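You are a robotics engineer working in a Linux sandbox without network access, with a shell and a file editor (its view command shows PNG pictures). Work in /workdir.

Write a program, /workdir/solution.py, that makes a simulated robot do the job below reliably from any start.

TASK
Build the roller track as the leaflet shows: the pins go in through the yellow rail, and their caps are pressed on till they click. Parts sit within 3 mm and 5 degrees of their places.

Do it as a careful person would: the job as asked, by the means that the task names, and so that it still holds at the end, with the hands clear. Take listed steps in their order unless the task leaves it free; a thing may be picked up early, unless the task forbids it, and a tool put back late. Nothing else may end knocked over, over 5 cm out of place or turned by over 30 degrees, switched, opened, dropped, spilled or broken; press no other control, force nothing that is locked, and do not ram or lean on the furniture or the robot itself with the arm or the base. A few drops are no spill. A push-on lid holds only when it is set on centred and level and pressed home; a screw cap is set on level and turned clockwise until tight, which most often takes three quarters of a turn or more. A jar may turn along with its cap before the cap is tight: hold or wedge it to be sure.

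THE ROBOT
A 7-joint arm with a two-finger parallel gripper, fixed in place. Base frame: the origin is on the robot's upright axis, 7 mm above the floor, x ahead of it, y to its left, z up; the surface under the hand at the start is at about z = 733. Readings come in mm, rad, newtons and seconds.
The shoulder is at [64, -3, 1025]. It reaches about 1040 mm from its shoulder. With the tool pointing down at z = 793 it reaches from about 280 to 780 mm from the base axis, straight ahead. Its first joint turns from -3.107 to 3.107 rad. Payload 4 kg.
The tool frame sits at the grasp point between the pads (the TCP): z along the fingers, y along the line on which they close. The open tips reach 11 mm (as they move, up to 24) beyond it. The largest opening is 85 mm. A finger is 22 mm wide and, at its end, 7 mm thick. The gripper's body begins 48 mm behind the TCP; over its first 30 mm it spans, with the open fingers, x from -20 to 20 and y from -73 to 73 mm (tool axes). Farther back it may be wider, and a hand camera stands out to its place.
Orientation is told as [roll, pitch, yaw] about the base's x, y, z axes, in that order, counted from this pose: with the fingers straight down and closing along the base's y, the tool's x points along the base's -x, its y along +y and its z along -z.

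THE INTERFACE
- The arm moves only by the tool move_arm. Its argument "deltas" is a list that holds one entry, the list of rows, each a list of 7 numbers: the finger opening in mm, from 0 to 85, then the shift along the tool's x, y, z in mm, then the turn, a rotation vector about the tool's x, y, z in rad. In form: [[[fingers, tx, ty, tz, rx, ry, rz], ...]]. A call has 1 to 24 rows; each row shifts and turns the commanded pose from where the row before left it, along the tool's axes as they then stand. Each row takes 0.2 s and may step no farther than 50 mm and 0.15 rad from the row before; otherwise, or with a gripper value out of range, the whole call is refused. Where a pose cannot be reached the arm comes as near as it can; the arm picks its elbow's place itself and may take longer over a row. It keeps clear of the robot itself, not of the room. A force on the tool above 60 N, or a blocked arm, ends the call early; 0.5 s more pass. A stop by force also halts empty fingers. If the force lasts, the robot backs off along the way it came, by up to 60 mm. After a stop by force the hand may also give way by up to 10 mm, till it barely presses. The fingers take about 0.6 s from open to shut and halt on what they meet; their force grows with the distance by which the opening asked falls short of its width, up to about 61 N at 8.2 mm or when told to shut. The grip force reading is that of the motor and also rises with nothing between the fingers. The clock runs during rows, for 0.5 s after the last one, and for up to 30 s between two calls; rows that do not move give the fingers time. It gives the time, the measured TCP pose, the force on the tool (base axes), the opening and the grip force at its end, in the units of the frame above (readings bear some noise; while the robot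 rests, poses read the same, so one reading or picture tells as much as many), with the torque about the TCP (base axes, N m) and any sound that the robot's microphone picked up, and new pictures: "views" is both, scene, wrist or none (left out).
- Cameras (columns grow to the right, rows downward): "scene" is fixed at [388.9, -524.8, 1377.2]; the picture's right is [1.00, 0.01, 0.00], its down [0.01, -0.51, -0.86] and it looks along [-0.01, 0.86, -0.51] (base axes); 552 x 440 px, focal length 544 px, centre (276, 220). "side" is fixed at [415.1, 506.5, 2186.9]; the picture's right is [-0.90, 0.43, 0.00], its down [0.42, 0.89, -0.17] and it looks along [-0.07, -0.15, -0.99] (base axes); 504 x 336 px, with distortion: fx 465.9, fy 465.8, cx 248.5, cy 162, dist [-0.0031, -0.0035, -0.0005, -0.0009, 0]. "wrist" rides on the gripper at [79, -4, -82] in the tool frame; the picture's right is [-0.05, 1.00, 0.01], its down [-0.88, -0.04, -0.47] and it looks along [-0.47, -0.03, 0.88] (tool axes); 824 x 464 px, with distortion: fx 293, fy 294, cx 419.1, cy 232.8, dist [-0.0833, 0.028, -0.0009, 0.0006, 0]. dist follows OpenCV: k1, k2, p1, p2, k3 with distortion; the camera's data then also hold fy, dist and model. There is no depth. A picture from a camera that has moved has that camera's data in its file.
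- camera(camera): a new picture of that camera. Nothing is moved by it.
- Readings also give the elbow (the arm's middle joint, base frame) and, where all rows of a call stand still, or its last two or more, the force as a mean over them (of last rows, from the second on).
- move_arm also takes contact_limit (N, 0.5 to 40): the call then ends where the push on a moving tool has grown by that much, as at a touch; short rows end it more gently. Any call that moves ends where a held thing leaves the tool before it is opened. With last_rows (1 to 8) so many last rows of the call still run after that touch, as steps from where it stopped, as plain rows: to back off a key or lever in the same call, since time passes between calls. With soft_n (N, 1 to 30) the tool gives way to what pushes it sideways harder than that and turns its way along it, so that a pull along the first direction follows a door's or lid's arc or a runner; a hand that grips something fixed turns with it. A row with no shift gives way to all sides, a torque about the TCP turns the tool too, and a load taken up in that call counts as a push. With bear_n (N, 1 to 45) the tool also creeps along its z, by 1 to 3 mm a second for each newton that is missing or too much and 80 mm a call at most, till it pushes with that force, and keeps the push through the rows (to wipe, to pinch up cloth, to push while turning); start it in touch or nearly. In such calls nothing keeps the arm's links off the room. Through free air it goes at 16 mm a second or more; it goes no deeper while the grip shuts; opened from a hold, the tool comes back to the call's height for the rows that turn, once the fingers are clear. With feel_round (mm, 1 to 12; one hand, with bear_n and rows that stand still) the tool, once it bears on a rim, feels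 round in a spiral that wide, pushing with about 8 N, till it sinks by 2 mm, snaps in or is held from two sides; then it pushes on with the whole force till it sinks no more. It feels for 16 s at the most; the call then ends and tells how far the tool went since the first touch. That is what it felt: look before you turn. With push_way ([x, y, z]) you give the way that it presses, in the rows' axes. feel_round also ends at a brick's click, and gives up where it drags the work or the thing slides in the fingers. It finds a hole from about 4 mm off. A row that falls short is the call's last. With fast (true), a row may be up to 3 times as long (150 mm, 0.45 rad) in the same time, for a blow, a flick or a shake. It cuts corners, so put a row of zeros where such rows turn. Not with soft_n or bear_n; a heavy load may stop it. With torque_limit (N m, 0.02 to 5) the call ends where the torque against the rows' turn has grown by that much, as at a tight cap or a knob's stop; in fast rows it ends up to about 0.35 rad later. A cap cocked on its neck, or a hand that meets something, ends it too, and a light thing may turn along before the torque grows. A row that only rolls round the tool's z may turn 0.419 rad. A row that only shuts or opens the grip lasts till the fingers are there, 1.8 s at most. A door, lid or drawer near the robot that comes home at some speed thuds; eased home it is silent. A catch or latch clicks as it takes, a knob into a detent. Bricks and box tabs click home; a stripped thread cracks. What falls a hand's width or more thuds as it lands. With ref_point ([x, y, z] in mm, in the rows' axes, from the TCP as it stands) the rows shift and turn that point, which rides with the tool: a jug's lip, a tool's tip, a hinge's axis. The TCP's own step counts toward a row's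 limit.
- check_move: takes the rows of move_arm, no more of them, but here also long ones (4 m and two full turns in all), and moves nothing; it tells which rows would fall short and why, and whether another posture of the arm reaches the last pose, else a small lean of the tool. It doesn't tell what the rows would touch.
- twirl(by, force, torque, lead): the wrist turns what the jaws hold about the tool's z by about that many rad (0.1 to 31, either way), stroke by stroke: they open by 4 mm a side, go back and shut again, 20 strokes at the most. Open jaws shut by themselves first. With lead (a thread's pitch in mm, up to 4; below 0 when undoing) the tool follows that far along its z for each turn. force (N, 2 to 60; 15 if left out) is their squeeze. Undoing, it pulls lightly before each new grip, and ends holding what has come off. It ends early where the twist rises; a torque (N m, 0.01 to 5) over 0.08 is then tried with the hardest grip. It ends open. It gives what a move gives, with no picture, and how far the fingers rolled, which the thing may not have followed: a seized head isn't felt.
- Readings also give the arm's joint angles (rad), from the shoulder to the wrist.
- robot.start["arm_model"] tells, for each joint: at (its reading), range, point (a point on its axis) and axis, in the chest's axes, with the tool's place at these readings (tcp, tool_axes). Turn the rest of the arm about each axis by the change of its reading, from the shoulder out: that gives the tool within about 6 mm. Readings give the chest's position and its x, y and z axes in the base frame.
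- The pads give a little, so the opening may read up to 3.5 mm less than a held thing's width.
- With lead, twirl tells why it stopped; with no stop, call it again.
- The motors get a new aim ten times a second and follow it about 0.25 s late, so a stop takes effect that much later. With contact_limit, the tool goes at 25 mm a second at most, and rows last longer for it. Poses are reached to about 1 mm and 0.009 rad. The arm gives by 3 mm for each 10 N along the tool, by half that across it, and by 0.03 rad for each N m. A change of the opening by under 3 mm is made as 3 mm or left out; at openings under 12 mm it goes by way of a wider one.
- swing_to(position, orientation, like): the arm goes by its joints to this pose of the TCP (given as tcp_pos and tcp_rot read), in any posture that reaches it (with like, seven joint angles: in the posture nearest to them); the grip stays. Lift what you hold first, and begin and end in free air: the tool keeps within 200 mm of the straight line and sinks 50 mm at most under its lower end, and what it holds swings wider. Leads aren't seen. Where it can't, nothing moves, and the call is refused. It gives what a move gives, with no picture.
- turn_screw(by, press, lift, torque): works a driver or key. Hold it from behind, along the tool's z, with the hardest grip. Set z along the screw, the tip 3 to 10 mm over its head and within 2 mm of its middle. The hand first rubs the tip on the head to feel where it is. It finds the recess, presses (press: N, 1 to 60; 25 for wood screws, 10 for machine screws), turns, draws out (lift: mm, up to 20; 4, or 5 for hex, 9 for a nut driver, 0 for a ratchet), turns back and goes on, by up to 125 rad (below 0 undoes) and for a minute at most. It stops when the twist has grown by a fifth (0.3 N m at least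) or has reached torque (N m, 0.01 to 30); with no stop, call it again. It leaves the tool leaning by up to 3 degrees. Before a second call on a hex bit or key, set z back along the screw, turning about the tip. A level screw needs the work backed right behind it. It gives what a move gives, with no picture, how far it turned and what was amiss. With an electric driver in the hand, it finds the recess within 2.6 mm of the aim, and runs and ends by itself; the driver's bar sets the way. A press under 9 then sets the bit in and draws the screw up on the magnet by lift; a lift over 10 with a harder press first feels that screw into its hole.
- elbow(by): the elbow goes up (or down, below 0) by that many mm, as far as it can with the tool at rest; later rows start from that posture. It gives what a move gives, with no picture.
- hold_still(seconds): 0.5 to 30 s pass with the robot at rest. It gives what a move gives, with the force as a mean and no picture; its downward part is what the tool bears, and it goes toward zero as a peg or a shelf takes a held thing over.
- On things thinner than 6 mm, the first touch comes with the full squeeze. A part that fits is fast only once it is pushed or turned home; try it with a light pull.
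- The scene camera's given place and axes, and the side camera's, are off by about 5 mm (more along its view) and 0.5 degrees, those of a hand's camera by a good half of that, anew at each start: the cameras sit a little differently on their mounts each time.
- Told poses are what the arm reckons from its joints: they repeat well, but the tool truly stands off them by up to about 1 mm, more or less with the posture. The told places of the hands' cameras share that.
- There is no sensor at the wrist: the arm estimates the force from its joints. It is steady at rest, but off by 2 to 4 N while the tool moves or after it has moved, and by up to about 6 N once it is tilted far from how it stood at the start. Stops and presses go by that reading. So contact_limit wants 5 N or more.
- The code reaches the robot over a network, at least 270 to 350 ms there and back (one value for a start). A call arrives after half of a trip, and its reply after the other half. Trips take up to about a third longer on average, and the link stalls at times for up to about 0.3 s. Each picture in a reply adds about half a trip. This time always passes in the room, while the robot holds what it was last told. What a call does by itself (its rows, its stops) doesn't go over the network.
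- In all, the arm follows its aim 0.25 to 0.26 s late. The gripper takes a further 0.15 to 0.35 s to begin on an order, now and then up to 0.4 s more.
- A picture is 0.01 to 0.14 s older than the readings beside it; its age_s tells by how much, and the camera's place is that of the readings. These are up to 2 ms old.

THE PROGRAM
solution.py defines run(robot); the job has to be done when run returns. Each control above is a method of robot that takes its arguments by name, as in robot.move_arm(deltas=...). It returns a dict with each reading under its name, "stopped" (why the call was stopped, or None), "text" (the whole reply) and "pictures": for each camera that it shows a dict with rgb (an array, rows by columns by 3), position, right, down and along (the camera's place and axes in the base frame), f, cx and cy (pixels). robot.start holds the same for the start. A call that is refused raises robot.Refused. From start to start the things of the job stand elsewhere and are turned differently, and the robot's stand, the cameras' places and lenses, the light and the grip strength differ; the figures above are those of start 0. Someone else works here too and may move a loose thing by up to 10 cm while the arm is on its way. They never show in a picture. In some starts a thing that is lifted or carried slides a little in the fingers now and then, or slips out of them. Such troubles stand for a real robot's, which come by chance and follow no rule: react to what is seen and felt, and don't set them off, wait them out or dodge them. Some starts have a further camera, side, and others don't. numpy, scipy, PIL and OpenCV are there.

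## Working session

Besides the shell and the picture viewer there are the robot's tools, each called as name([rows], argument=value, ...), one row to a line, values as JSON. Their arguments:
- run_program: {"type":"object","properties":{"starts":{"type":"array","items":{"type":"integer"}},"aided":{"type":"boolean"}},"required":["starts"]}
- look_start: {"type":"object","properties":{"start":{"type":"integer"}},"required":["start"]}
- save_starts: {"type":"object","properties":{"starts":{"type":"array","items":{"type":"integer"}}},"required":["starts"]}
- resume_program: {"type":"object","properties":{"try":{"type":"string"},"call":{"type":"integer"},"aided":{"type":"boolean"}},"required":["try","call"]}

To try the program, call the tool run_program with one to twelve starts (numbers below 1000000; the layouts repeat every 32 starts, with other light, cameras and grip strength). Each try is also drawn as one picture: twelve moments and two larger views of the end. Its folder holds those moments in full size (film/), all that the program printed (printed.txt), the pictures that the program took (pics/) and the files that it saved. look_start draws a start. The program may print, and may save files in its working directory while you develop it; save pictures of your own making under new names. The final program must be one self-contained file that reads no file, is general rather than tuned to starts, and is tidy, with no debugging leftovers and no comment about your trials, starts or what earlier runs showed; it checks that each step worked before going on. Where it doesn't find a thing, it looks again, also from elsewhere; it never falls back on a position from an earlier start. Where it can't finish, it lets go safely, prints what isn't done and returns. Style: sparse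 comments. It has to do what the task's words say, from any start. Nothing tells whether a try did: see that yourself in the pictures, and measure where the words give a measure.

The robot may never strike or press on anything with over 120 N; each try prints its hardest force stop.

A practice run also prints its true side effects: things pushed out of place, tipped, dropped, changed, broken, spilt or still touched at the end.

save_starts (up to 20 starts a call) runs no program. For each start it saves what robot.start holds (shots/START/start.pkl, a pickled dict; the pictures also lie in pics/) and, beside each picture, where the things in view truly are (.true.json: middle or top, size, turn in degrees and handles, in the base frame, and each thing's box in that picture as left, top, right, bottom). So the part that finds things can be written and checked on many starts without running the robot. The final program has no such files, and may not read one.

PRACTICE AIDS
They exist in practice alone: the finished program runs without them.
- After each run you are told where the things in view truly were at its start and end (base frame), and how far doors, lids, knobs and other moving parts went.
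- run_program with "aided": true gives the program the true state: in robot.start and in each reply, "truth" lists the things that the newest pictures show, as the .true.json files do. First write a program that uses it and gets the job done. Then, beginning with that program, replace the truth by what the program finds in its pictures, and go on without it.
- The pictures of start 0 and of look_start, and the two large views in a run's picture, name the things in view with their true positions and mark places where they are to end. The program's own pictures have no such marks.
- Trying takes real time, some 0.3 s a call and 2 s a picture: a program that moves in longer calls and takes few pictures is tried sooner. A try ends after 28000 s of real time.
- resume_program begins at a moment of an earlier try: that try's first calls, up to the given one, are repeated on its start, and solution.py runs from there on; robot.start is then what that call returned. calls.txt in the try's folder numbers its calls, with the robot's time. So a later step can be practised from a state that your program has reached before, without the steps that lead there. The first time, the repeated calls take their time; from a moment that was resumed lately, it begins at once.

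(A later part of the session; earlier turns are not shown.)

```bash
cd /workdir && cat src/e_job.py
```

```text
# ---------------------------------------------------------------- the job

ROLLS = rad(sorted(range(-36, 37, 3), key=abs))
SEATS = (3, 2, 1, 0)


class BadGrip(Setback):
    """The part has to be put down and taken anew."""


class Stuck(Exception):
    """The job cannot go on."""


def finger_points(opening):
    """Points on the ends of the fingers, in the tool frame."""
    tip = tip_reach(opening)
    sections = (11, 0, 0), (11, 4, 0), (11, 7.5, 0), (8, 13, 3), (11, 13, 12), (11, 15, 25), (11, 16, 38), (14, 32, 42)
    return np.array([(x * width, side * (opening / 2 + y), tip - back)
                     for side in (-1, 1) for x in np.linspace(-1, 1, 5) for width, y, back in sections])


def roomiest(plans, room):
    """The first plan with room enough, or else the one that lacks least."""
    tried = []
    for plan in plans:
        tried.append((room(plan), plan))
        if tried[-1][0] >= 0:
            break
    return max(tried, key=lambda entry: entry[0])[1]


class Job:
    def __init__(self, robot):
        self.robot, self.arm = robot, Arm(robot)
        self.frame = self.leaflet = self.overview = None
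        self.measured = self.inspected = False
        self.cramped = True
        self.grip = self.source = self.fallen = None
        self.tries_left = 0
        self.guesses, self.neighbours, self.failed_grasps = {}, [], []
        self.done = {ROLLER: set(), PIN: set(), CAP: set()}
        self.beds = {ROLLER: [], PIN: [], CAP: []}
        self.shifted_pins = set()

    # ------------------------------------------------------------ getting about

    def room(self, poses):
        """Millimetres to spare at these poses: in reach, and to the leaflet, the frame and the table."""
        spare, tallest = [], self.frame.table + (47 if len(self.done[ROLLER]) == 4 else 55)
        for place, axes in poses:
            hull = place + HAND_HULL @ axes.T
            body = hull[HAND_HULL[:, 2] < 0]
            if self.arm.loaded:
                hull = np.vstack([hull, self.held(place, axes).at(self.grip[0].half + 10)])
            spare += [self.arm.spare_reach(place, axes), self.leaflet.distance(hull).min() - 10,
                      self.frame.distance(body).min() - 8, body[:, 2].min() - tallest]
        return min(spare)

    def rise(self):
        arm, height = self.arm, self.frame.table + 108
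        if arm.aim[2] < height - 4:
            arm.go(arm.within_reach(np.r_[arm.aim[:2], height], arm.aim_axes), step=25)

    def travel(self, place, axes):
        """Goes over everything that lies on the table, then down to the pose."""
        arm = self.arm
        self.rise()
        over = arm.within_reach(np.r_[place[:2], max(place[2], self.frame.table + 108)], axes)
        route = roomiest((arm.route(over, axes, radius) for radius in range(860, 360, -30)), self.room)
        ended = arm.follow(route, step=25 if arm.loaded else 45)
        if ended:
            raise Setback(ended)
        arm.raise_elbow()
        arm.anchor(0.8, 0.3)
        guard = {"contact_limit": 15} if place[2] < over[2] - 5 else {}
        arm.go(place, axes, step=20, rest=1, views="wrist", **guard)

    def view_from(self, along, across, up, facing, lean=0):
        frame, arm = self.frame, self.arm
        axes = hand(frame.yaw + rad(facing), rad(lean))
        self.travel(arm.within_reach(frame.middle + np.array([along, across, up]) @ frame.axes, axes), axes)
        return arm.look()

    # ------------------------------------------------------------ finding things

    def frame_guesses(self):
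        start, arm = self.robot.start, self.arm
        for camera in ("scene", "wrist", "side"):
            if camera in start["pictures"]:
                yield from spot_frames(View(start, camera))
        for bearing in rad([0, 45, 90, 135, 90, 45, 0, -45, -90, -135]):
            arm.take_posture(bearing)
            yield from spot_frames(arm.look())
            yield from spot_frames(View({**arm.last, **self.robot.camera(camera="scene")}, "scene"))

    def find_frame(self):
        """Measures the frame from all round, and with it how the hand camera truly sits."""
        arm = self.arm
        arm.opening = 85
        for guess in self.frame_guesses():
            self.frame, self.leaflet = guess, Leaflet([], guess)
            views = [self.view_from(0, 30, 160, -90)]
            nearer = spot_frames(views[0], guess.middle, 300)
            if not nearer:
                continue
            self.frame = Frame(fit_edges(frame_model(), views, nearer[0].x, (10, 10, 15, 0.08, 0), shade=rail_shade)[0])
            views += [self.view_from(*station) for station in (
                (0, 65, 65, -90), (0, 65, 62, -90, 25), (-50, 0, 90, 180, -10),
                (0, -30, 120, 90), (0, -65, 65, 90), (0, -65, 62, 90, 25))]
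            x, slack = np.r_[self.frame.x, np.zeros(6)], (5, 5, 8, 0.03, 0.04, 3, 3, 3, 0.006, 0.006, 0.006)
            for _ in range(2):
                x, support = fit_edges(frame_model(), views, x, slack, shade=rail_shade)
            note("frame", x, support)
            if support > 0.65:
                self.frame, arm.mount, self.measured = Frame(x), x[5:], True
                return
        raise Stuck("the frame cannot be found")

    def survey(self, along=0):
        self.arm.opening = 85
        stations = [(along, v, 210, 90 if v < 0 else -90, -5) for v in (-330, -200, -70, 70, 200, 330)]
        if self.frame.local(self.arm.tcp)[1] > 0:
            stations.reverse()
        self.overview, self.guesses = [self.view_from(*station) for station in stations], {}
        leaflet = Leaflet(self.overview, self.frame)
        if leaflet.found:
            self.leaflet = leaflet

    def at_home(self, kind, index, frame=None):
        frame = frame or self.frame
        axis = -frame.across if kind is CAP else frame.across
        return Part(kind, frame.seat(index, kind.home) - 0.5 * UP, axis, frame.scale)

    def fitted_parts(self, *kinds):
        return [self.at_home(kind, index) for kind in kinds or self.done for index in self.done[kind]]

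    def seen_at_home(self, kind, index, views):
        home = self.at_home(kind, index)
        part = home.fitted(views, self.frame, (1.5, 0.7, 0, 0.01, 0), 0)
        note("home", kind.name, index, self.frame.axes @ (part.middle - home.middle), part.support)
        return (part.support > 0.35 and np.linalg.norm(part.middle - home.middle) < 3
                and (kind is PIN or part.has_its_colour(views)))

    def seat_of(self, part):
        """The seat in whose hole this pin is caught or on whose pin this cap sits, if any."""
        across = {PIN: 1 - Frame.HALF_WIDTH, CAP: PIN.home + PIN.half - 2}.get(part.kind)
        return next((index for index in SEATS if across and part.distance(self.frame.seat(index, across)) < 0), None)

    def inspect(self):
        """Looks at the track from both sides and strikes off what is not in its place."""
        self.arm.opening = 85
        yellow, blue = self.view_from(0, -25, 85, 90), self.view_from(0, 25, 85, -90)
        caught = self.seat_of(self.fallen) if self.fallen else None
        for index in SEATS:
            if index in self.done[CAP] and not self.seen_at_home(CAP, index, [blue]):
                self.done[CAP].remove(index)
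            if index in self.done[PIN] - self.done[CAP] and not self.seen_at_home(PIN, index, [yellow, blue]):
                self.shifted_pins.add(index)
            if self.seen_at_home(ROLLER, index, [yellow, blue]):
                self.done[ROLLER].add(index)
            elif index not in self.done[PIN] and index != caught:
                self.done[ROLLER].discard(index)
        self.inspected = True

    def spot_loose(self, kind, views, near=None):
        """Guesses for loose parts; the leaflet's pictures and the fitted parts are left out."""
        guesses, red_parts = [], [] if kind is PIN else self.fitted_parts(ROLLER, CAP)
        for guess, view in sorted(((guess, view) for view in views for guess in spot(kind, view, self.frame, near)),
                                  key=lambda entry: -entry[0][0]):
            sight = guess[1] + np.arange(0, 40, 3)[:, None] * unit(view.eye - guess[1])
            taken = red_parts + [Part(kind, middle, level(yaw), self.frame.scale) for _, middle, yaw in guesses]
            if not self.leaflet.hides(guess[1], view.eye) and all(part.distance(sight).min() > 3 for part in taken):
                guesses.append(guess)
        return guesses

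    def guess_from_overview(self, kind):
        """As many likely places as parts are wanted, nearest first, and two less likely ones."""
        shoulder, wanted = self.arm.shoulder, 4 - len(self.done[kind])
        guesses = [guess for guess in self.spot_loose(kind, self.overview) if np.linalg.norm(guess[1] - shoulder) < 950]
        likely = sorted(guesses[:wanted], key=lambda guess: np.linalg.norm(guess[1] - shoulder))
        if kind is CAP and len(likely) > 1:
            crosswise = heading(likely[0][1] - likely[-1][1]) + np.pi / 2
            likely = [(score, middle, crosswise) for score, middle, _ in likely]
        if self.fallen and self.fallen.kind is kind:
            place = np.r_[self.fallen.middle[:2], self.frame.table + kind.rest]
            likely = [(1, place, self.fallen.yaw)] + sorted(likely, key=lambda guess: np.linalg.norm(guess[1] - place))
        note("guesses", kind.name, [(round(g[0], 2), g[1][:2]) for g in likely + guesses[wanted:wanted + 2]])
        return likely + guesses[wanted:wanted + 2]

    def look_over(self, kind, guess):
        """Views of a place, from nearly above and from both sides, and the loose parts that they show."""
        arm, (_, middle, yaw) = self.arm, guess
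        stations = ([(30, 0, 135), (-20, 55, 105), (-20, -55, 105)] if kind is PIN else
                    [(55, 0, 100), (5, 50, 78), (5, -50, 78)])

        def poses(way, roll, spread):
            axes, lowest = hand(way, 0, roll), self.frame.table + 108 + 25 * abs(np.sin(roll))
            places = [middle + ahead * level(way) + spread * aside * level(way + np.pi / 2) - back * axes[:, 2]
                      for ahead, aside, back in stations]
            return [(place - axes[:, 2] * max(lowest - place[2], 0) / np.cos(roll), axes) for place in places]

        ways = sorted((yaw, yaw + np.pi), key=lambda way: level(way) @ arm.aim_axes[:, 0])
        if self.frame.distance(middle) < 40:
            ways.sort(key=lambda way: level(way) @ self.frame.across * self.frame.local(middle)[1])
        arm.opening, views = 80, []
        for place, axes in roomiest((poses(way, roll, spread) for spread in (1, 0.7) for roll in ROLLS for way in ways),
                                    self.room):
            self.travel(arm.within_reach(place, axes), axes)
            views.append(arm.look())
        guesses = sorted(self.spot_loose(kind, views[:1], middle)[:5], key=lambda g: np.linalg.norm(g[1] - middle))
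        parts = []
        for guess in guesses[:3] + [guess]:
            if all(other.distance(guess[1]) > 3 for other in parts):
                part = identify(kind, guess, views, self.frame)
                note("   id", round(guess[0], 2), part, part.has_its_colour(views)) if part.support < 0.62 else None
                if (part.support > 0.48 and part.has_its_colour(views) and self.leaflet.distance(part.middle) > 8
                        and part.middle[2] > self.frame.table + 0.5 * kind.radius
                        and all(other.distance(part.middle) > 0 for other in parts + self.fitted_parts(kind))):
                    parts.append(part)
        note("seen", kind.name, middle, parts)
        return views, parts

    def find(self, kind):
        """A loose part that can be taken, and the views of it. Where the known places fail, it surveys anew."""
        for along in (None, 0, -90, 60):
            if along is not None:
                self.survey(along)
            if kind not in self.guesses:
                self.guesses[kind] = self.guess_from_overview(kind)
            guesses, put_off = self.guesses[kind], 0
            while guesses:
                guess = guesses.pop(0)
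                views, parts = self.look_over(kind, guess)
                if not parts:
                    continue
                part, *self.neighbours = sorted(parts, key=lambda part: np.linalg.norm(part.middle - guess[1]))
                guesses[:] = [other for other in guesses if part.distance(other[1]) > 8]
                off_centre = np.hypot(*(part.middle - guess[1])[:2]) > 35
                spare = self.grasp_room(roomiest(self.grasps(part), self.grasp_room))
                awkward = spare < 0 or kind is PIN and not self.on_rest(part) and self.seat_of(part) is None
                if put_off < 3 and (off_centre or awkward and guesses and self.neighbours):
                    put_off += 1
                    guesses.insert(0 if off_centre else len(self.neighbours), (1, part.middle, part.yaw))
                elif spare > -12:
                    return part, views
        raise Stuck(f"no loose {kind.name} can be found within reach")

    # ------------------------------------------------------------ holding things

    def held(self, place=None, axes=None):
        """The part in the fingers, with the tool at this pose or where it is now."""
        kind, middle, axis = self.grip
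        if place is None:
            place, axes = self.arm.tcp, self.arm.axes
        return Part(kind, place + axes @ middle, axes @ axis, self.frame.scale)

    def keep_grip(self, part):
        self.grip = part.kind, (part.middle - self.arm.tcp) @ self.arm.axes, part.axis @ self.arm.axes

    def pose_for(self, middle, axis, up):
        """The tool's pose that gives the held part this place and axis, with the hand toward `up`."""
        _, offset, own_axis = self.grip
        bases = []
        for ahead, over in ((axis, up), (own_axis, -UP)):
            side = unit(np.cross(over, ahead))
            bases.append(np.array([ahead, side, np.cross(ahead, side)]))
        axes = bases[0].T @ bases[1]
        return middle - axes @ offset, axes

    def on_rest(self, part):
        return abs(part.middle[2] - self.frame.table - part.kind.rest * part.scale) < 4 and abs(part.slope) < 0.1

    def grasps(self, part):
        """Ways to take a part as (place, axes, its width there), plainest first."""
        kind, width = part.kind, 2 * part.kind.radius * part.scale
        along, usual_lean, deepest, free_depth = {
            ROLLER: (0, 0, 11, 22), PIN: (-56, rad(20), 7, 17), CAP: (-6.7, 0, 8, 22)}[kind]
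        if kind is PIN and len(self.failed_grasps) % 3 and self.beds[PIN] and self.seat_of(part) is None:
            along, usual_lean, width = -10 if len(self.failed_grasps) % 3 == 1 else 12, 0, 14 * part.scale
        if kind is ROLLER:
            along = (0, 15, -15)[len(self.failed_grasps) % 3]
        if not self.on_rest(part):
            free_depth = width / 2 - 1.5
        ways = [(end.yaw, end.slope + usual_lean + extra, 2 * abs(extra))
< truncated lines 288-391 >
...f"the {part.kind.name} has left the finger tips")
        self.keep_grip(part)
        if not self.tries_left:
            raise BadGrip(f"the {part.kind.name} cannot be fitted as it is held")

    def frame_from_here(self):
        """The frame as it appears in this posture of the arm."""
        model = frame_model(set(SEATS) - self.done[ROLLER])
        x, support = fit_edges(model, [self.arm.look()], self.frame.x, (0.5, 0.5, 0.2, 0.002, 0))
        return Frame(x) if support > 0.5 and np.linalg.norm(x[:3] - self.frame.middle) < 1.5 else self.frame

    def upright_for(self, goals):
        """The way up for the hand, as near to upright as lets it take the part through these (middle, axis)."""
        def room(up):
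            return self.room(self.pose_for(*goal, up) for goal in goals) - 3

        up = roomiest((turn(roll * self.frame.across) @ UP for roll in ROLLS), room)
        if room(up) < -12:
            raise BadGrip("the hand has no room with the part held like this")
        return up

    def release(self, by):
        arm = self.arm
        arm.loaded = False
        arm.jaws(arm.width + by)
        arm.follow([(arm.aim - 35 * arm.aim_axes[:, 2], arm.aim_axes)], step=15)

    def put_back(self):
        """Lays the held part down as level as the hand can: on a free rest, a cap between the posts of a pin's."""
        arm, kind = self.arm, self.source.kind
        beds = self.beds[kind] or [self.source]

        def poses(bed, way, tilt, roll):
            lowest = bed.middle + kind.half * abs(np.sin(tilt)) * UP
            return [self.pose_for(lowest + lift * UP, sloping(way, tilt), turn(roll * level(way)) @ UP)
                    for lift in (35, 10, -0.5)]

        plans = ((bed, bed.yaw + way, tilt, roll) for tilt in ROLLS for roll in ROLLS
                 for bed in beds for way in ([0] if kind is PIN else [0, np.pi]))
        plan = roomiest(plans, lambda plan: self.room(poses(*plan)))
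        over, near, down = poses(*plan)
        beds.sort(key=lambda bed: bed is plan[0])
        self.travel(*over)
        arm.settle(*near)
        arm.follow([down], step=2, contact_limit=6)
        note("put back", self.held(), np.degrees(plan[2:]))
        if kind in self.guesses:
            self.guesses[kind].insert(0, (1, plan[0].middle, plan[0].yaw))
        self.release(6)

    # ------------------------------------------------------------ the three steps

    def lay_roller(self, index):
        arm = self.arm
        way = np.copysign(1, self.held().axis @ self.frame.across)
        goal = self.frame.seat(index) + 42 * UP, way * self.frame.across
        up = self.upright_for([goal, (self.frame.seat(index), goal[1])])
        self.travel(*self.pose_for(*goal, up))
        self.check_hold()
        frame = self.frame_from_here()
        for aside in (0, 1.2, -1.2, 2.4, -2.4):
            seat = frame.seat(index, aside)
            arm.settle(*self.pose_for(seat + 28 * UP, way * frame.across, up))
            arm.follow([self.pose_for(seat - 1.5 * UP, way * frame.across, up)], contact_limit=7)
            note("lowered", aside, frame.local(self.held().middle), frame.axes @ arm.force)
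            if frame.local(self.held().middle)[2] < 4:
                break
        else:
            raise Setback("the roller does not go down between the rails")
        self.release(8)
        if not self.seen_at_home(ROLLER, index, [arm.look()]):
            raise Dropped("the roller does not lie in its cradles")
        self.done[ROLLER].add(index)

    def insert_pin(self, index):
        arm, frame = self.arm, self.frame

        def entered(depth, aside=0, above=0):
            """The head starts high, over whatever lies beside the frame, and sinks as the pin goes in."""
            axis = unit(frame.across - UP * np.interp(depth, (8, 20, 40), (0.07, 0.025, 0)))
            hole = frame.seat(index, -Frame.HALF_WIDTH) + aside * frame.along + above * UP
            return hole + (depth - PIN.half) * frame.scale * axis, axis

        def depth_now():
            return frame.local(self.held().at(PIN.half))[1] + Frame.HALF_WIDTH

        def push_to(depth, step, *offset):
            """Goes on after a bump for as long as the pin gains ground."""
            for _ in range(8):
                start = depth_now()
                stops = [d for d in (8, 20, 40) if start + 2 < d < depth] + [depth]
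                bumped = arm.follow([self.pose_for(*entered(d, *offset), up) for d in stops], step=step,
                                    contact_limit=4 + 3 * step)
                note("pin in", depth_now(), offset, frame.axes @ arm.force)
                if not bumped or depth_now() < start + 0.7:
                    return

        before_rail = entered(-22, -22 if index else 22, 9)
        up = self.upright_for([before_rail, entered(-4), entered(40), entered(104)])
        if self.seat_of(self.held()) is None:
            self.travel(*self.pose_for(*before_rail, up))
            self.check_hold()
            frame = self.frame_from_here()
            up = self.upright_for([before_rail, entered(-4), entered(40), entered(104)])
            for offset in ((0, 0), (0, 3), (0, -3), (3, 0), (-3, 0)):
                arm.settle(*self.pose_for(*entered(-4, *offset), up), self.grip[1] + PIN.half * frame.scale * self.grip[2])
                push_to(14, 2, *offset)
                if depth_now() > 10:
                    break
        else:
            arm.follow([self.pose_for(*entered(depth_now()), up)], step=2, contact_limit=16)
            push_to(depth_now() + 10, 2)
        if depth_now() > 10:
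            head = self.held().at(-52)
            axis = unit(frame.seat(index, 2 - Frame.HALF_WIDTH) - head) if depth_now() < 50 else self.held().axis
            self.keep_grip(Part(PIN, head + 52 * frame.scale * axis, axis, frame.scale))
            try:
                push_to(99, 4)
            except Dropped:
                if depth_now() < 60:
                    raise
        if arm.loaded and depth_now() < 80:
            arm.follow([self.pose_for(*entered(d), up) for d in (40, 20, 8, -14) if d < depth_now()], step=6)
            raise Setback("the pin does not go in")
        run_up = max(30, 118 - depth_now())
        self.release(12)
        self.done[PIN].add(index)
        self.shifted_pins.add(index)
        self.push_pin_home(index, run_up)

    def push_pin_home(self, index, run_up=35):
        """Pushes on the head with the edge of the fingers, and in small circles if the pin catches in the blue
        rail. A held cap stays behind that edge."""
        arm, frame = self.arm, self.frame
        facing, aside = (np.sign(self.grip[2][0]), arm.width / 2 + 4) if arm.loaded else (1, 0)
        head = self.at_home(PIN, index).at(-PIN.half) - 11 * frame.across
        plans = ([(head + way - axes @ [0, aside, tip_reach(0) - 5], axes)
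                  for way in (30 * UP - run_up * frame.across, -run_up * frame.across, 0)]
                 for axes in (hand(frame.yaw + facing * np.pi / 2, 0, roll) for roll in ROLLS))
        over, behind, (home, axes) = roomiest(plans, self.room)
        arm.opening = 0
        self.travel(*over)
        arm.go(*behind, contact_limit=8)
        circles = [7 * np.sin(phase) * frame.along + 5 * np.cos(phase) * UP for phase in np.linspace(0, 4 * np.pi, 17)]
        for attempt, beyond in enumerate((6, 3, 6, 10, 6, 16, 22)):
            shifts = [-(14 + beyond) * frame.across, *circles, 0] if attempt else [0]
            arm.follow([(home + beyond * frame.across + shift, axes) for shift in shifts], step=6, rest=2)
            short = (head - arm.tcp) @ frame.across
            note("pushed", short, frame.axes @ arm.force)
            if short < 1.3:
                break
        arm.go(arm.aim - 14 * frame.across, step=10)
        arm.go(*over, step=20)
        if short < -5:
            self.done[PIN].discard(index)
        if not -5 <= short < 2:
            raise Setback("the pin is not felt at home")
        self.shifted_pins.discard(index)

    def press_cap(self, index):
        arm, frame, tilt = self.arm, self.frame, rad(25)

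        def hooked(tilt, up):
            """The cap, tilted so that the upper edge of its bore rests on the pin just past the pin's taper."""
            axis = -frame.across * np.cos(tilt) - up * np.sin(tilt)
            over = up * np.cos(tilt) - frame.across * np.sin(tilt)
            rest = self.at_home(PIN, index, frame).at(PIN.half - 6.3) + 7 * frame.scale * up
            return rest - frame.scale * (7.4 * axis + 7.3 * over), axis

        def way_up():
            (middle, axis), home = hooked(tilt, UP), self.at_home(CAP, index)
            up = self.upright_for([(middle + 25 * UP, axis), (middle, axis), (home.middle, home.axis)])
            place, axes = self.pose_for(home.middle, home.axis, up)
            if frame.rail_distance(place + finger_points(arm.width) @ axes.T).min() < 0.5:
                raise BadGrip("the fingers would meet the rail before the cap is home")
            return up

        up = way_up()
        if index in self.shifted_pins:
            self.push_pin_home(index)
        middle, axis = hooked(0, up)
        self.travel(*self.pose_for(middle + 14 * frame.across + 24 * UP, axis, up))
        self.check_hold()
        frame = self.frame_from_here()
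        up = way_up()
        place, axes = self.pose_for(*hooked(tilt, up), up)
        arm.go(place + 9 * frame.across + 20 * up, axes, step=10)
        arm.settle(place + 9 * frame.across + 1.5 * up, axes)
        self.shifted_pins.add(index)
        arm.clicked = False
        try:
            arm.go(place + 1.5 * up, step=3, rest=2)
            arm.go(place - 3.5 * up, step=2, rest=2)
            note("rests", frame.axes @ (arm.tcp - place), frame.axes @ arm.force)
            poses = [self.pose_for(*hooked(angle, up), up) for angle in np.linspace(tilt, 0, 9)[1:]]
            arm.follow([(place - 3.5 * up, axes) for place, axes in poses], rest=2)
            note("level", frame.axes @ (arm.tcp - poses[-1][0]), frame.axes @ arm.force)
            self.press_all_round(frame, up)
        except Setback:
            if not arm.clicked:
                if arm.loaded:
                    arm.follow([(arm.aim + 18 * frame.across, arm.aim_axes)], step=3)
                raise
        self.release(12)
        if not self.seen_at_home(CAP, index, [arm.look()]):
            self.inspected = False
        self.done[CAP].add(index)

    def press_all_round(self, frame, up):
        """Presses the cap on till it clicks. The loose pin would give way to a straight push, so the cap
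        bears on it from each side in turn, slightly askew, which draws the two together."""
        arm, ahead = self.arm, -frame.across
        side = np.cross(up, ahead)
        centre = self.held().at(4.5)

        def pose(advance, load=0, skew=0, phase=0):
            axis = unit(ahead + skew * (np.cos(phase) * up - np.sin(phase) * side))
            shift = advance * ahead + load * (np.cos(phase) * side + 0.7 * np.sin(phase) * up)
            return self.pose_for(centre + shift - 4.5 * frame.scale * axis, axis, up)

        def gone():
            return self.held().at(4.5) - centre

        arm.go(*pose(0, 11, 0.05), step=5, rest=2)
        for load, skew in np.linspace((11, 0.05), (20, 0.075), 12):
            if arm.clicked or gone() @ side > 6:
                break
            start = gone() @ ahead
            arm.follow([pose(start + 0.3 * phase, load, skew, phase) for phase in np.linspace(0, 2 * np.pi, 13)[1:]])
            note("round", load, "now", frame.axes @ gone(), "gap", frame.local(self.held().at(8))[1] - 46, frame.axes @ arm.force, arm.width, "SNAP" * arm.clicked)
        arm.follow([pose(gone() @ ahead)], step=3, rest=2)
        if not arm.clicked:
            raise Setback("the cap did not click")

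    # ------------------------------------------------------------ the whole

    def fit_one(self, kind):
        if self.arm.loaded and (not self.tries_left or self.grip[0] is not kind):
            self.put_back()
        elif not self.arm.loaded:
            self.pick(kind)
        else:
            self.fit_held(kind)

    def fit_held(self, kind):
        self.tries_left -= 1
        index = self.seat_of(self.held())
        if index is None:
            index = next(index for index in SEATS if index not in self.done[kind])
        {ROLLER: self.lay_roller, PIN: self.insert_pin, CAP: self.press_cap}[kind](index)
        if len(self.done[kind]) == 4:
            self.inspected = False

    def take_step(self):
        """Does whatever is due next. False once the track is built and seen to be."""
        kind = next((kind for kind in self.done if len(self.done[kind]) < 4), None)
        if self.cramped:
            self.arm.take_posture(heading(self.arm.tcp - self.arm.shoulder))
            self.cramped = False
        elif not self.measured:
            self.find_frame()
            self.inspected = True
        elif not self.overview:
            self.survey()
        elif not self.inspected:
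            self.inspect()
        elif kind:
            self.fit_one(kind)
        else:
            return False
        return True

    def build(self):
        setbacks = most_fitted = 0
        for _ in range(160):
            try:
                if not self.take_step():
                    return
            except (Setback, self.robot.Refused) as trouble:
                note("SETBACK", str(trouble))
                print(f"Setback: {trouble}")
                setbacks += 1
                if setbacks > 10:
                    raise Stuck(trouble)
                if isinstance(trouble, BadGrip):
                    self.tries_left = 0
                if isinstance(trouble, Dropped):
                    self.fallen, self.overview, self.inspected = self.held(), None, False
                self.arm.anchor(1, 1)
                self.cramped = "out of reach" in str(trouble)
            fitted = len(self.fitted_parts())
            if fitted > most_fitted:
                setbacks, most_fitted = 0, fitted
        raise Stuck("the parts do not stay in place")

    def stand_clear(self):
        """Puts down what is still held and takes the hand away."""
        for _ in range(3):
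            try:
                if self.arm.loaded:
                    self.put_back()
                if self.measured:
                    self.view_from(-40, 25, 170, -90)
                return
            except (Setback, self.robot.Refused):
                self.arm.anchor(1, 1)


def run(robot):
    job = Job(robot)
    try:
        job.build()
        print("The track is built: four rollers, four pins, and four caps that clicked.")
    except Stuck as trouble:
        left = ", ".join(f"{4 - len(seats)} {kind.name}s" for kind, seats in job.done.items())
        print(f"Not finished, as {trouble}. Still to be fitted: {left}.")
    job.stand_clear()
```

```bash
cd /workdir && sed -n 284,395p src/e_job.py
```

```text
            along = (0, 15, -15)[len(self.failed_grasps) % 3]
        if not self.on_rest(part):
            free_depth = width / 2 - 1.5
        ways = [(end.yaw, end.slope + usual_lean + extra, 2 * abs(extra))
                for end in ([part] if kind is PIN else [part, part.flipped()])
                for extra in rad([0, -6, 6, -12, 12, -20, 20, -30, 30, -40])]
        if kind is CAP and abs(part.slope) > 1.1:
            along, free_depth = 6 * np.sign(part.slope), 14.5 * part.scale
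            ways = [(self.frame.yaw + way, lean, -2 * abs(lean + 0.1))
                    for way in rad(np.arange(0, 360, 30)) for lean in rad([-48, -43, -38, -30, -20, 36, 31, 26, 18, 8])]
        choices = [(cost + abs(roll) + 0.05 * level(way) @ self.arm.aim_axes[:, 0], way, lean, roll)
                   for way, lean, cost in ways for roll in ROLLS]
        for _, way, lean, roll in sorted(choices):
            corner = 11 * abs(np.sin(lean))
            depth = min(deepest, free_depth - corner - (width / 2 + 13) * abs(np.sin(roll)))
            if kind is CAP and self.on_rest(part):
                depth = min(depth, 3.8 - corner)
            if depth > 1.3:
                axes = turn(roll * part.axis) @ hand(way, lean)
                yield part.at(along) - (tip_reach(width) - depth) * axes[:, 2], axes, width

    def hover(self, place, axes):
        """The pose from which the fingers go straight to a grasp, with their tips above the track."""
        return place - max(50, (self.frame.table + 68 - place[2]) / -axes[2, 2] + 24) * axes[:, 2], axes

    def grasp_room(self, grasp):
        place, axes, width = grasp
        over = self.hover(place, axes)
        fingers = np.vstack([stop + finger_points(width + 8) @ axes.T for stop in np.linspace(place, over[0], 6)])
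        gaps = [self.frame.rail_distance(fingers)] + [part.distance(fingers) for part in self.neighbours + self.fitted_parts()]
        spare = min(self.room([(place, axes), over]), np.min(gaps) - 1, 0)
        failures = sum(np.linalg.norm(place - old_place) < 6 and abs((axes * old_axes).sum(0)).min() > 0.99
                       for old_place, old_axes in self.failed_grasps)
        return spare - 3 * failures

    def pick(self, kind):
        arm = self.arm
        part, views = self.find(kind)
        self.guesses[kind].insert(0, (1, part.middle, part.yaw))
        if kind is CAP:
            part = mouth_forward(part, views)
        place, axes, width = roomiest(self.grasps(part), self.grasp_room)
        arm.opening = width + 24
        self.travel(*self.hover(place, axes))
        views.append(arm.look())
        part = part.fitted(views, self.frame)
        again = part.fitted(views[-1:], self.frame, (0.5, 0.5, 0, 0, 0), 0)
        note("pick", kind.name, part, again.support)
        if again.support < max(0.25, 0.5 * part.support):
            raise Setback(f"the {kind.name} is no longer where it was")
        part = mouth_forward(again, views) if kind is CAP else again
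        place, axes, width = roomiest(self.grasps(part), self.grasp_room)
        note("grasp", np.degrees(Rotation.from_matrix(axes @ FINGERS_DOWN).as_euler("ZXY")), self.grasp_room((place, axes, width)))
        over, arm.opening = self.hover(place, axes), width + 8
        if angle_between(axes[:, 0], arm.aim_axes[:, 0]) > 0.5:
            self.travel(*over)
        try:
            self.close_on(part, place, axes, width)
        except Setback:
            self.failed_grasps.append((place, axes))
            arm.jaws(width + 8)
            arm.follow([over], step=15)
            raise
        self.guesses[kind].pop(0)
        self.source, self.fallen = part, None
        if self.on_rest(part) and kind is not CAP:
            self.beds[kind].insert(0, part)
            if kind is PIN:
                self.beds[CAP].append(Part(CAP, part.at(5) - 6 * UP, np.cross(UP, part.axis), part.scale))
        if self.seat_of(part) is None:
            arm.go(arm.aim - 12 * axes[:, 2] if abs(part.slope) > 0.1 else arm.aim + 12 * UP, step=6)
            arm.go(*over, step=20)
        elif kind is CAP:
            self.shifted_pins.add(self.seat_of(part))
            across = self.frame.across
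            arm.follow([self.pose_for(part.middle + out * across, -across, -axes[:, 2]) for out in (0, 20)], step=3)

    def close_on(self, part, place, axes, width):
        arm, kind = self.arm, part.kind
        may_lack = {ROLLER: (5, 9), PIN: (2.3, 4.5), CAP: (2.3, 2.3)}[kind][len(self.failed_grasps) > 2]

        def check_depth():
            if (place - arm.tcp) @ axes[:, 2] > may_lack:
                raise Setback(f"the fingers met something beside the {kind.name}")

        arm.settle(place - (kind.radius + 14) * axes[:, 2], axes)
        if arm.follow([(place, axes)], contact_limit=8):
            note("met", (place - arm.tcp) @ axes)
            arm.go(arm.aim - 0.5 * axes[:, 2])
        check_depth()
        arm.jaws(width - 7 if kind is ROLLER else 0)
        note("grip", arm.width, width, arm.last["gripper_force"], (arm.tcp - place) @ axes, arm.force)
        check_depth()
        if not width - 3 < arm.width < width + 1.2:
            raise Setback(f"the fingers did not close on the {kind.name}")
        self.keep_grip(part)
        self.grip = kind, self.grip[1] * [1, 0, 1], unit(self.grip[2] * [1, 0, 1])
        arm.loaded, self.failed_grasps = True, []
        by_the_shaft = width < 1.5 * kind.radius
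        self.tries_left = 0 if by_the_shaft else 3

    def check_hold(self):
        """Sees how the part sits in the fingers now, and whether it can be fitted like that."""
        view, before = self.arm.look(), self.held()
        part = find_in_hand(before, view, self.frame)
        note("hold", part.kind.name, self.frame.axes @ (part.middle - before.middle), np.degrees(part.slope - before.slope), part, self.arm.width)
        if part.support < 0.42 or not part.has_its_colour([view]) or part.distance(view.tcp + 20 * view.tool[:, 2]) > 3:
            raise BadGrip(f"the {part.kind.name} has left the finger tips")
        self.keep_grip(part)
        if not self.tries_left:
            raise BadGrip(f"the {part.kind.name} cannot be fitted as it is held")
```

```bash
cd /workdir && cat src/c_parts.py src/d_arm.py
```

```text
# ---------------------------------------------------------------- the parts

class Kind:
    """A turned part. Its profile (place on the axis, radius) ends at the end that leads when it is fitted."""

    def __init__(self, name, profile, creases, rest, home):
        self.name, self.rest, self.home = name, rest, home
        self.profile = np.array(profile, float)
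        self.half, self.radius = self.profile.max(0)
        normals = unit(np.diff(self.profile, axis=0))[:, ::-1] * [-1, 1]
        self.rings = np.array([(s, r, a, *normals[i - 1], *normals[i], i in creases)
                               for i, (s, r) in enumerate(self.profile) if r > 0
                               for a in np.linspace(0, 2 * np.pi, int(2.4 * r), endpoint=False)]).T
        self.sides = np.array([(s, r) for (s0, r), (s1, r1) in zip(self.profile, self.profile[1:]) if r == r1 and s1 > s0
                               for s in np.linspace(s0 + 1.5, s1 - 1.5, int(2 * np.sqrt(s1 - s0)))]).T
        self.solids = [(s0, s1, r) for (s0, r), (s1, r1) in zip(self.profile, self.profile[1:]) if r == r1 and s1 > s0]

    def model(self, part, view, full):
        """A part's edge points; in full also their tangents and which of them show."""
        eye = (view.eye - part.middle) / part.scale
        toward = unit(eye - (eye @ part.axis) * part.axis)
        axes = np.array([part.axis, toward, np.cross(part.axis, toward)])
        eye = axes @ eye
        grazing = np.arccos(np.minimum(self.sides[1] / max(eye[1], 1e-6), 1))
        s, r = np.hstack([self.rings[:2], self.sides, self.sides])
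        a = np.r_[self.rings[2], grazing, -grazing]
        local = np.c_[s, r * np.cos(a), r * np.sin(a)]
        points = part.middle + part.scale * local @ axes
        if not full:
            return points
        rays, n = unit(eye - local), self.rings.shape[1]
        outward = rays[:n, 1] * np.cos(a[:n]) + rays[:n, 2] * np.sin(a[:n])
        one, other = (self.rings[k] * rays[:n, 0] + self.rings[k + 1] * outward for k in (3, 5))
        crease = (self.rings[7] > 0) & (np.minimum(one, other) > 0.15)
        shown = np.r_[(one * other < 0) | crease, grazing > 0, grazing > 0]
        for distance in (0.7, 2, 4, 7, 11, 16):
            ahead = local + distance * rays
            for s0, s1, radius in self.solids:
                shown &= ~((ahead[:, 0] > s0) & (ahead[:, 0] < s1) & (np.hypot(*ahead[:, 1:].T) < radius - 0.01))
        tangents = np.c_[0 * a, -np.sin(a), np.cos(a)]
        tangents[n:] = 1, 0, 0
        shown[:n] &= np.abs((tangents * rays).sum(1))[:n] < 0.92
        return points, tangents @ axes, shown


ROLLER = Kind("roller", [(-40, 0), (-40, 11), (-39, 12), (-30, 12), (-30, 16), (-29, 17), (29, 17), (30, 16),
                         (30, 12), (39, 12), (40, 11), (40, 0)], creases=(3, 8), rest=36, home=0)
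PIN = Kind("pin", [(-60, 0), (-60, 10.3), (-59.3, 11), (-44, 11), (-44, 7), (56, 7), (60, 4.5), (60, 0)],
           creases=(), rest=29, home=-2)
CAP = Kind("cap", [(-8, 0), (-8, 9.5), (-6.5, 11), (7.6, 11), (8, 10.6), (8, 7.9), (-4, 7.9), (-4, 0)],
           creases=(5,), rest=35, home=54.4)


class Part:
    def __init__(self, kind, middle, axis, scale, support=0.0):
        self.kind, self.middle, self.axis, self.scale, self.support = kind, middle, axis, scale, support
        self.yaw, self.slope = heading(axis), np.arctan2(axis[2], np.hypot(*axis[:2]))

    def at(self, along):
        return self.middle + along * self.scale * self.axis

    def flipped(self):
        return Part(self.kind, self.middle, -self.axis, self.scale, self.support)

    def moved(self, shift, rotvec=(0, 0, 0), pivot=0):
        """After a shift, and a turn about a place on its axis."""
        axis = turn(rotvec) @ self.axis
        return Part(self.kind, self.at(pivot) + shift - pivot * self.scale * axis, axis, self.scale)

    def fitted(self, views, frame, slack=(2, 2, 2, 0.04, 0.02), searches=1, pivot=0, ways=None):
        """Fitted to the views by shifts ahead, aside and up, and by turns in heading and slope."""
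        ways = turn(-self.yaw * UP) if ways is None else ways

        def changed(change):
            return self.moved(change[:3] @ ways, change[3] * ways[2] + change[4] * ways[1], pivot)

        def model(change, view, full):
            if not full:
                return self.kind.model(changed(change), view, False)
            points, tangents, shown = self.kind.model(changed(change), view, True)
            return points, tangents, shown & ~frame.hides(points, view.eye)

        change, support = fit_edges(model, views, np.zeros(5), slack, searches)
        part = changed(change)
        part.support = support
        return part

    def has_its_colour(self, views):
        spine = np.linspace(self.at(-0.6 * self.kind.half), self.at(0.6 * self.kind.half), 9)
        rgb = np.vstack([view.colour(view.project(spine)) for view in views])
        return np.median(greyness(rgb)) > 0.3 if self.kind is PIN else np.median(redness(rgb)) > 0.17

    def distance(self, points):
        along = (points - self.middle) @ self.axis
        out = np.linalg.norm(np.cross(points - self.middle, self.axis), axis=-1)
        return np.min([np.maximum(out - r, np.maximum(s0 - along, along - s1))
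                       for s0, s1, r in self.scale * np.array(self.kind.solids)], axis=0)


def pit_depth(cap, view):
    """By what share the middle of the cap's leading end is darker than the rim all round it."""
    side = level(cap.yaw + np.pi / 2)
    a, b = np.mgrid[-14:15, -14:15][..., None] * cap.scale
    rgb = view.colour(view.project(cap.at(CAP.half) + a * side + b * np.cross(cap.axis, side)))
    red = cv2.blur(np.maximum(rgb[..., 0] - 0.7 * rgb[..., 1], 0) + 5, (3, 3))
    rim = np.min([np.rot90(np.maximum.accumulate(np.rot90(red, k)), -k) for k in range(4)], axis=0)
    return np.percentile(1 - (red / rim)[10:19, 10:19], 75)


def mouth_forward(cap, views):
    """The cap with its axis toward its mouth."""
    view = max(views, key=lambda view: abs(unit(view.eye - cap.middle) @ cap.axis) * view.sees(view.project(cap.middle), 20))
    if (view.eye - cap.middle) @ cap.axis < 0:
        cap = cap.flipped()
    return cap if pit_depth(cap, view) > 0.11 else cap.flipped()


def redness(rgb):
    return (rgb[..., 0] - rgb[..., 1]) / (rgb[..., 0] + rgb[..., 1] + 15)


def greyness(rgb):
    return np.clip(2 - 5 * np.ptp(rgb, axis=-1) / (rgb.max(-1) + 10), 0, 1)


def cap_scores(rgb, cell):
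    red = redness(rgb)
    beside = [sweep(red, yaw, cell, [(20, 0, 6, 14, 1)]) for yaw in rad(np.arange(0, 360, 45))]
    yield 0.0, sweep(red, 0, cell, [(0, 0, 13, 13, 1)]) - np.sort(beside, axis=0)[-2]


def roller_scores(rgb, cell):
    red, light = redness(rgb), np.log(rgb[..., 0] + 20)
    for yaw in rad(np.arange(0, 180, 10)):
        body = sweep(red, yaw, cell, [(0, 0, 52, 26, 1)] + [(0, v, 52, 7, -0.3) for v in (-25, 25)]
                     + [(u, 0, 7, 26, -0.2) for u in (-38, 38)])
        hubs = sweep(light, yaw, cell, [(0, 0, 44, 16, 1)] + [(u, 0, 8, 16, -0.5) for u in (-34, 34)])
        yield yaw, body * np.clip(2 * hubs, 0, 1)


def pin_scores(rgb, cell):
    """Bright steel shows as grey stripes that run along the pin and end with it."""
    light = cv2.GaussianBlur(np.log(rgb[..., 2] + 20), (0, 0), 1.2 / cell)
    dy, dx = np.gradient(light, cell)
    grey = greyness(rgb)
    for yaw in rad(np.arange(0, 180, 5)):
        slope = sweep(dy * np.cos(yaw) - dx * np.sin(yaw), yaw, cell, [(0, 0, 24, 2, 1)])
        rising, falling = (sweep(np.maximum(sign * slope, 0), yaw, cell, [(0, -3 * sign, 2, 8, 1)]) for sign in (1, -1))
        stripe = np.sqrt(np.maximum(np.minimum(rising, falling), 0)) * grey
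        yield yaw, sweep(stripe, yaw, cell, [(0, 0, 105, 5, 1)] + [(u, 0, 20, 5, -0.35) for u in (-72, 72)])


SCORES = {ROLLER: roller_scores, PIN: pin_scores, CAP: cap_scores}


def spot(kind, view, frame, near=None):
    """Guesses (score, middle, heading) for parts of this kind, best first."""
    height, cell = frame.table + kind.rest * frame.scale, 2.0
    above = view.eye[2] - height
    rgb, seen, places = view.plan(height, view.eye if near is None else near, 1.3 * above + 60 if near is None else 130, cell)
    if not seen.any():
        return []
    rgb[~seen] = np.median(rgb[seen], axis=0)
    best, best_yaw = np.zeros(seen.shape), np.zeros(seen.shape)
    for yaw, score in SCORES[kind](rgb, cell):
        best_yaw[score > best] = yaw
        best = np.maximum(best, score)
    best *= ndimage.binary_erosion(seen, iterations=3) & (np.linalg.norm(places - view.eye, axis=2) < 1.7 * above)
    peaks = np.argwhere((best == ndimage.maximum_filter(best, 13)) & (best > 0.13))
    return sorted(((best[i, j], places[i, j], best_yaw[i, j]) for i, j in peaks), key=lambda guess: -guess[0])


def identify(kind, guess, views, frame):
    """The part that best explains a guess from the first view: on its rest, else wherever it may have fallen."""
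    _, middle, yaw = guess
    eye = views[0].eye
    yaws = yaw + rad({ROLLER: [0], PIN: [0, 180], CAP: [0, 45, 90, 135]}[kind])

    def trials(heights, ways):
        return [Part(kind, eye + (middle - eye) * (frame.table + height * frame.scale - eye[2]) / (middle - eye)[2],
                     sloping(*way), frame.scale) for height in heights for way in ways]

    def best_of(parts, slope_slack, so_far=()):
        slack = 5, 5, 4, 3 / kind.half, slope_slack
        return max([*so_far] + [part.fitted(views, frame, slack, 2) for part in parts], key=lambda part: part.support)

    best = best_of(trials((kind.rest, kind.rest - 8), [(way, 0) for way in yaws]), 0.025)
    if best.support < 0.68:
        ways = [(way, slope) for way in yaws for slope in (0, 0.3, -0.3)]
        if kind is CAP:
            ways += [(0, np.pi / 2), (0, -np.pi / 2)]
        best = best_of(trials((11, 23, 36, 50, 65), ways), 0.12, [best])
        shifts = np.array([-0.6, -0.3, 0, 0.3, 0.6]) * kind.half
        best = best_of([part.moved(shift * part.axis) for part in (best, best.flipped()) for shift in shifts],
                       0.06, [best])
    return best


def with_tip_seen(pin, view, pivot, side):
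    """A held pin, tipped till its end lies where its steel gives way to the yellow of the rail behind it."""
    pins = [pin.moved(0, droop * side, pivot) for droop in rad(np.arange(26, -12, -0.2))]
    ends = [tipped.at(56) + 7 * pin.scale * np.cross(tipped.axis, side) for tipped in pins]
    yellow = rail_colours(view.colour(view.project([ends])))[0, :, 0]
    rise = ndimage.gaussian_filter1d(yellow, 4, order=1) * (1 - np.cumsum(yellow) / 50)
    return pins[rise.argmax()] if rise.max() > 0.05 else pin


def find_in_hand(before, view, frame):
    """A held part as it sits now. It may have slid up or down between the fingers, or turned there."""
    kind, views = before.kind, [view]
    pivot = (view.tcp + 18 * view.tool[:, 2] - before.middle) @ before.axis / before.scale
    side = unit(np.cross(before.axis, view.tool[:, 2]))
    ways = np.array([before.axis, side, np.cross(before.axis, side)])
    slack = (0.4, 0.7, 3, 0.03, 0.05) if kind is PIN else (0.4, 0.7, 3, 0.01, 0.15)

    def settled(part):
        parts = [with_tip_seen(part, view, pivot, side), part] if kind is PIN else [part]
        parts = [part.fitted(views, frame, (0.5, 0.5, 0.3, 0.01, 0.02), 0, pivot, ways) for part in parts]
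        return parts[0] if parts[0].support > parts[-1].support - 0.1 else parts[-1]

    def best_of(parts, so_far, margin):
        part = max((settled(part.fitted(views, frame, slack, 2, pivot, ways)) for part in parts),
                   key=lambda part: part.support * part.has_its_colour(views))
        return part if part.support > so_far.support * so_far.has_its_colour(views) + margin else so_far

    best = best_of([before], settled(before), 0.06)
    if best.support < 0.6:
        angles = {CAP: range(-90, 90, 20), PIN: (0, 15, 30), ROLLER: (-25, 0, 25)}[kind]
        best = best_of([before.moved(-lift * view.tool[:, 2], angle * side, pivot)
                        for lift in range(0, 60, 7) for angle in rad(angles)], best, 0.12)
    return best


# ---------------------------------------------------------------- the arm

class Setback(Exception):
    """A step did not work out and may be tried again."""


class Dropped(Setback):
    """The part has left the fingers."""


HAND_HULL = np.array([(x, side * y, z) for side in (-1, 1) for x, y, z in [
    (11, 32, 24), (-11, 32, 24), (20, 73, -55), (-20, 73, -55), (85, 20, -75), (110, 20, -95),
    (82, 48, -140), (-58, 20, -85), (35, 35, -220), (-35, 35, -220)]], float)


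def hand(yaw, lean=0.0, roll=0.0):
    """Tool axes with the camera looking toward yaw; lean tips the fingers that way, roll turns about it."""
    return Rotation.from_euler("ZXY", [yaw, roll, -lean]).as_matrix() @ FINGERS_DOWN


class Arm:
    UPPER_ARM, FOREARM, WRIST_TO_TCP = 421.0, 314.0, 310.0

    def __init__(self, robot):
        self.robot, self.last = robot, robot.start
        self.mount, self.clicked, self.loaded = np.zeros(6), False, False
        self.opening = min(85.0, self.last["gripper_width"])
        self.shoulder = np.array(self.last["chest position"]) + np.r_[self.last["arm_model"]["point"][0][:2], 0]
        self.aim, self.aim_axes = self.tcp, self.axes

    @property
    def tcp(self):
        return np.array(self.last["tcp_pos"], float)

    @property
    def axes(self):
        return axes_of(self.last["tcp_rot"])

    @property
    def force(self):
        return np.array(self.last.get("mean force", self.last["contact_force"]), float)

    @property
    def width(self):
        return self.last["gripper_width"]

    def follow(self, poses, step=45.0, rest=0, **options):
        """Moves through (place, axes) poses. Returns why it ended early, or None."""
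        rows, first_axes = [], self.aim_axes
        for place, axes in poses:
            shift, twist = place - self.aim, Rotation.from_matrix(self.aim_axes.T @ axes).as_rotvec()
            count = int(max(np.linalg.norm(shift) / step, np.linalg.norm(twist) / 0.145)) + 1
            for _ in range(count):
                rows.append([self.opening, *(shift @ self.aim_axes / count), *(twist / count)])
                self.aim_axes = self.aim_axes @ turn(twist / count)
            self.aim = np.array(place, float)
        rows = np.array(rows + [[self.opening] + [0] * 6] * rest, float).tolist()
        views = options.pop("views", None)
        while rows:
            chunk, rows = rows[:24], rows[24:]
            self.last = self.robot.move_arm(deltas=[chunk], **options, **({"views": views} if views and not rows else {}))
            for sound in re.findall("snap|click|pop", str(self.last.get("heard"))):
                self.clicked = sound != "pop"
            ended = self.last["stopped"] or next((key for key in self.last if key.startswith("out of reach")), None)
            if ended:
                straight = "row's line" in ended and np.allclose(first_axes, self.aim_axes, atol=1e-3)
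                self.anchor(1, 0 if straight else 1)
            if self.loaded and (self.width < self.opening + 2.5 or "left the tool" in str(ended)):
                self.loaded = False
                self.anchor(1, 1)
                raise Dropped("the part slipped out of the fingers")
            if ended:
                return ended
        return None

    def anchor(self, place_share, axes_share):
        """Draws the reckoned aim toward the measured pose."""
        self.aim = self.aim + place_share * (self.tcp - self.aim)
        self.aim_axes = self.aim_axes @ turn(axes_share * Rotation.from_matrix(self.aim_axes.T @ self.axes).as_rotvec())

    def go(self, place, axes=None, **options):
        """A move that has to arrive."""
        ended = self.follow([(place, self.aim_axes if axes is None else axes)], **options)
        if ended:
            raise Setback(ended)

    def jaws(self, opening):
        self.opening = float(opening)
        self.follow([], rest=3)

    def look(self):
        if "wrist" not in (self.last.get("pictures") or {}):
            self.follow([], rest=1, views="wrist")
        return View(self.last, "wrist", self.mount)

    def settle(self, place, axes, point=np.zeros(3)):
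        """Goes through free air and corrects the aim till a point of the tool truly is where this pose puts it."""
        for share in (0.8, 0.6, 0.5, 0):
            self.go(place, axes, step=12, rest=1, contact_limit=15)
            miss = self.tcp - place + (self.axes - axes) @ point
            self.aim = self.aim + share * miss
            if np.linalg.norm(miss) < 0.6:
                return

    def spare_reach(self, place, axes):
        """About how many millimetres are left before the elbow or the wrist comes to its end."""
        wrist = place - self.WRIST_TO_TCP * axes[:, 2] - self.shoulder
        span = np.linalg.norm(wrist)
        droop = np.arccos(np.clip((span ** 2 + self.FOREARM ** 2 - self.UPPER_ARM ** 2) / (2 * span * self.FOREARM), -1, 1))
        bend = angle_between(turn(droop * unit(np.cross(UP, wrist))) @ wrist, axes[:, 2])
        return min(self.UPPER_ARM + self.FOREARM - 17 - span, span - 260, 200 * (1.95 - bend))

    def within_reach(self, place, axes):
        """The place, drawn toward the robot as far as it has to be."""
        while self.spare_reach(place, axes) < 0 and np.hypot(*(place - self.shoulder)[:2]) > 300:
            place = place - 5 * level(heading(place - self.shoulder))
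        return place

    def polar(self, place, axes, near=-np.pi):
        """A pose as radius, bearing, height, the wrist's twist (taken nearest to `near`) and the tool's tilt."""
        out = place - self.shoulder
        bearing = heading(out)
        tilt = unit(np.cross(-UP, axes[:, 2])) * angle_between(-UP, axes[:, 2])
        twist = heading(-(turn(-tilt) @ axes)[:, 0]) - bearing
        return np.r_[np.hypot(*out[:2]), bearing, place[2], near + (twist - near + np.pi) % (2 * np.pi) - np.pi,
                     turn(-bearing * UP) @ tilt]

    def from_polar(self, q):
        place = (self.shoulder + q[0] * level(q[1])) * [1, 1, 0] + q[2] * UP
        return place, turn(turn(q[1] * UP) @ q[4:]) @ hand(q[1] + q[3])

    def route(self, place, axes, radius):
        """Poses from here to there that swing and twist no farther out than the radius."""
        start = self.polar(self.aim, self.aim_axes, self.last["joint angles"][6] - np.pi)
        corners = np.array([start, start, self.polar(place, axes), self.polar(place, axes)])
        corners[1:3, 0] = np.minimum(corners[1:3, 0], radius)
        poses = []
        for a, b in zip(corners, corners[1:]):
            change = b - a
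            span = np.linalg.norm(change[:3] * [1, max(a[0], b[0]), 1]) / 43
            count = int(np.ceil(max(span, np.linalg.norm([change[1] + change[3], *change[4:]]) / 0.135)))
            poses += [self.from_polar(a + change * (k + 1) / count) for k in range(count)]
        return poses or [(place, axes)]

    def raise_elbow(self):
        if abs(self.last["joint angles"][2]) > 0.9:
            self.last = self.robot.elbow(by=300)

    def take_posture(self, bearing):
        """Brings the hand high and near, with the elbow up and the wrist in the middle of its range."""
        radius, here, height, twist = self.polar(self.aim, self.aim_axes)[:4]
        upright = np.r_[np.clip(radius, 380, 620), here, max(height, TOLD_TABLE + 250), twist, 0, 0, 0]
        self.follow([(np.r_[self.aim[:2], max(height, TOLD_TABLE + 115)], self.aim_axes)])
        self.follow([self.from_polar(upright)])
        for radius in (400, 340, 460):
            place, axes = self.from_polar(np.r_[radius, bearing, TOLD_TABLE + 330, -np.pi / 2, 0, 0, 0])
            try:
                self.last = self.robot.swing_to(position=place.tolist(), orientation=rpy_of(axes).tolist(),
                                                like=[float(bearing), 0.25, 0, 1.5, 0, 1.4, 1.57])
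            except self.robot.Refused:
                continue
            self.anchor(1, 1)
            return
```

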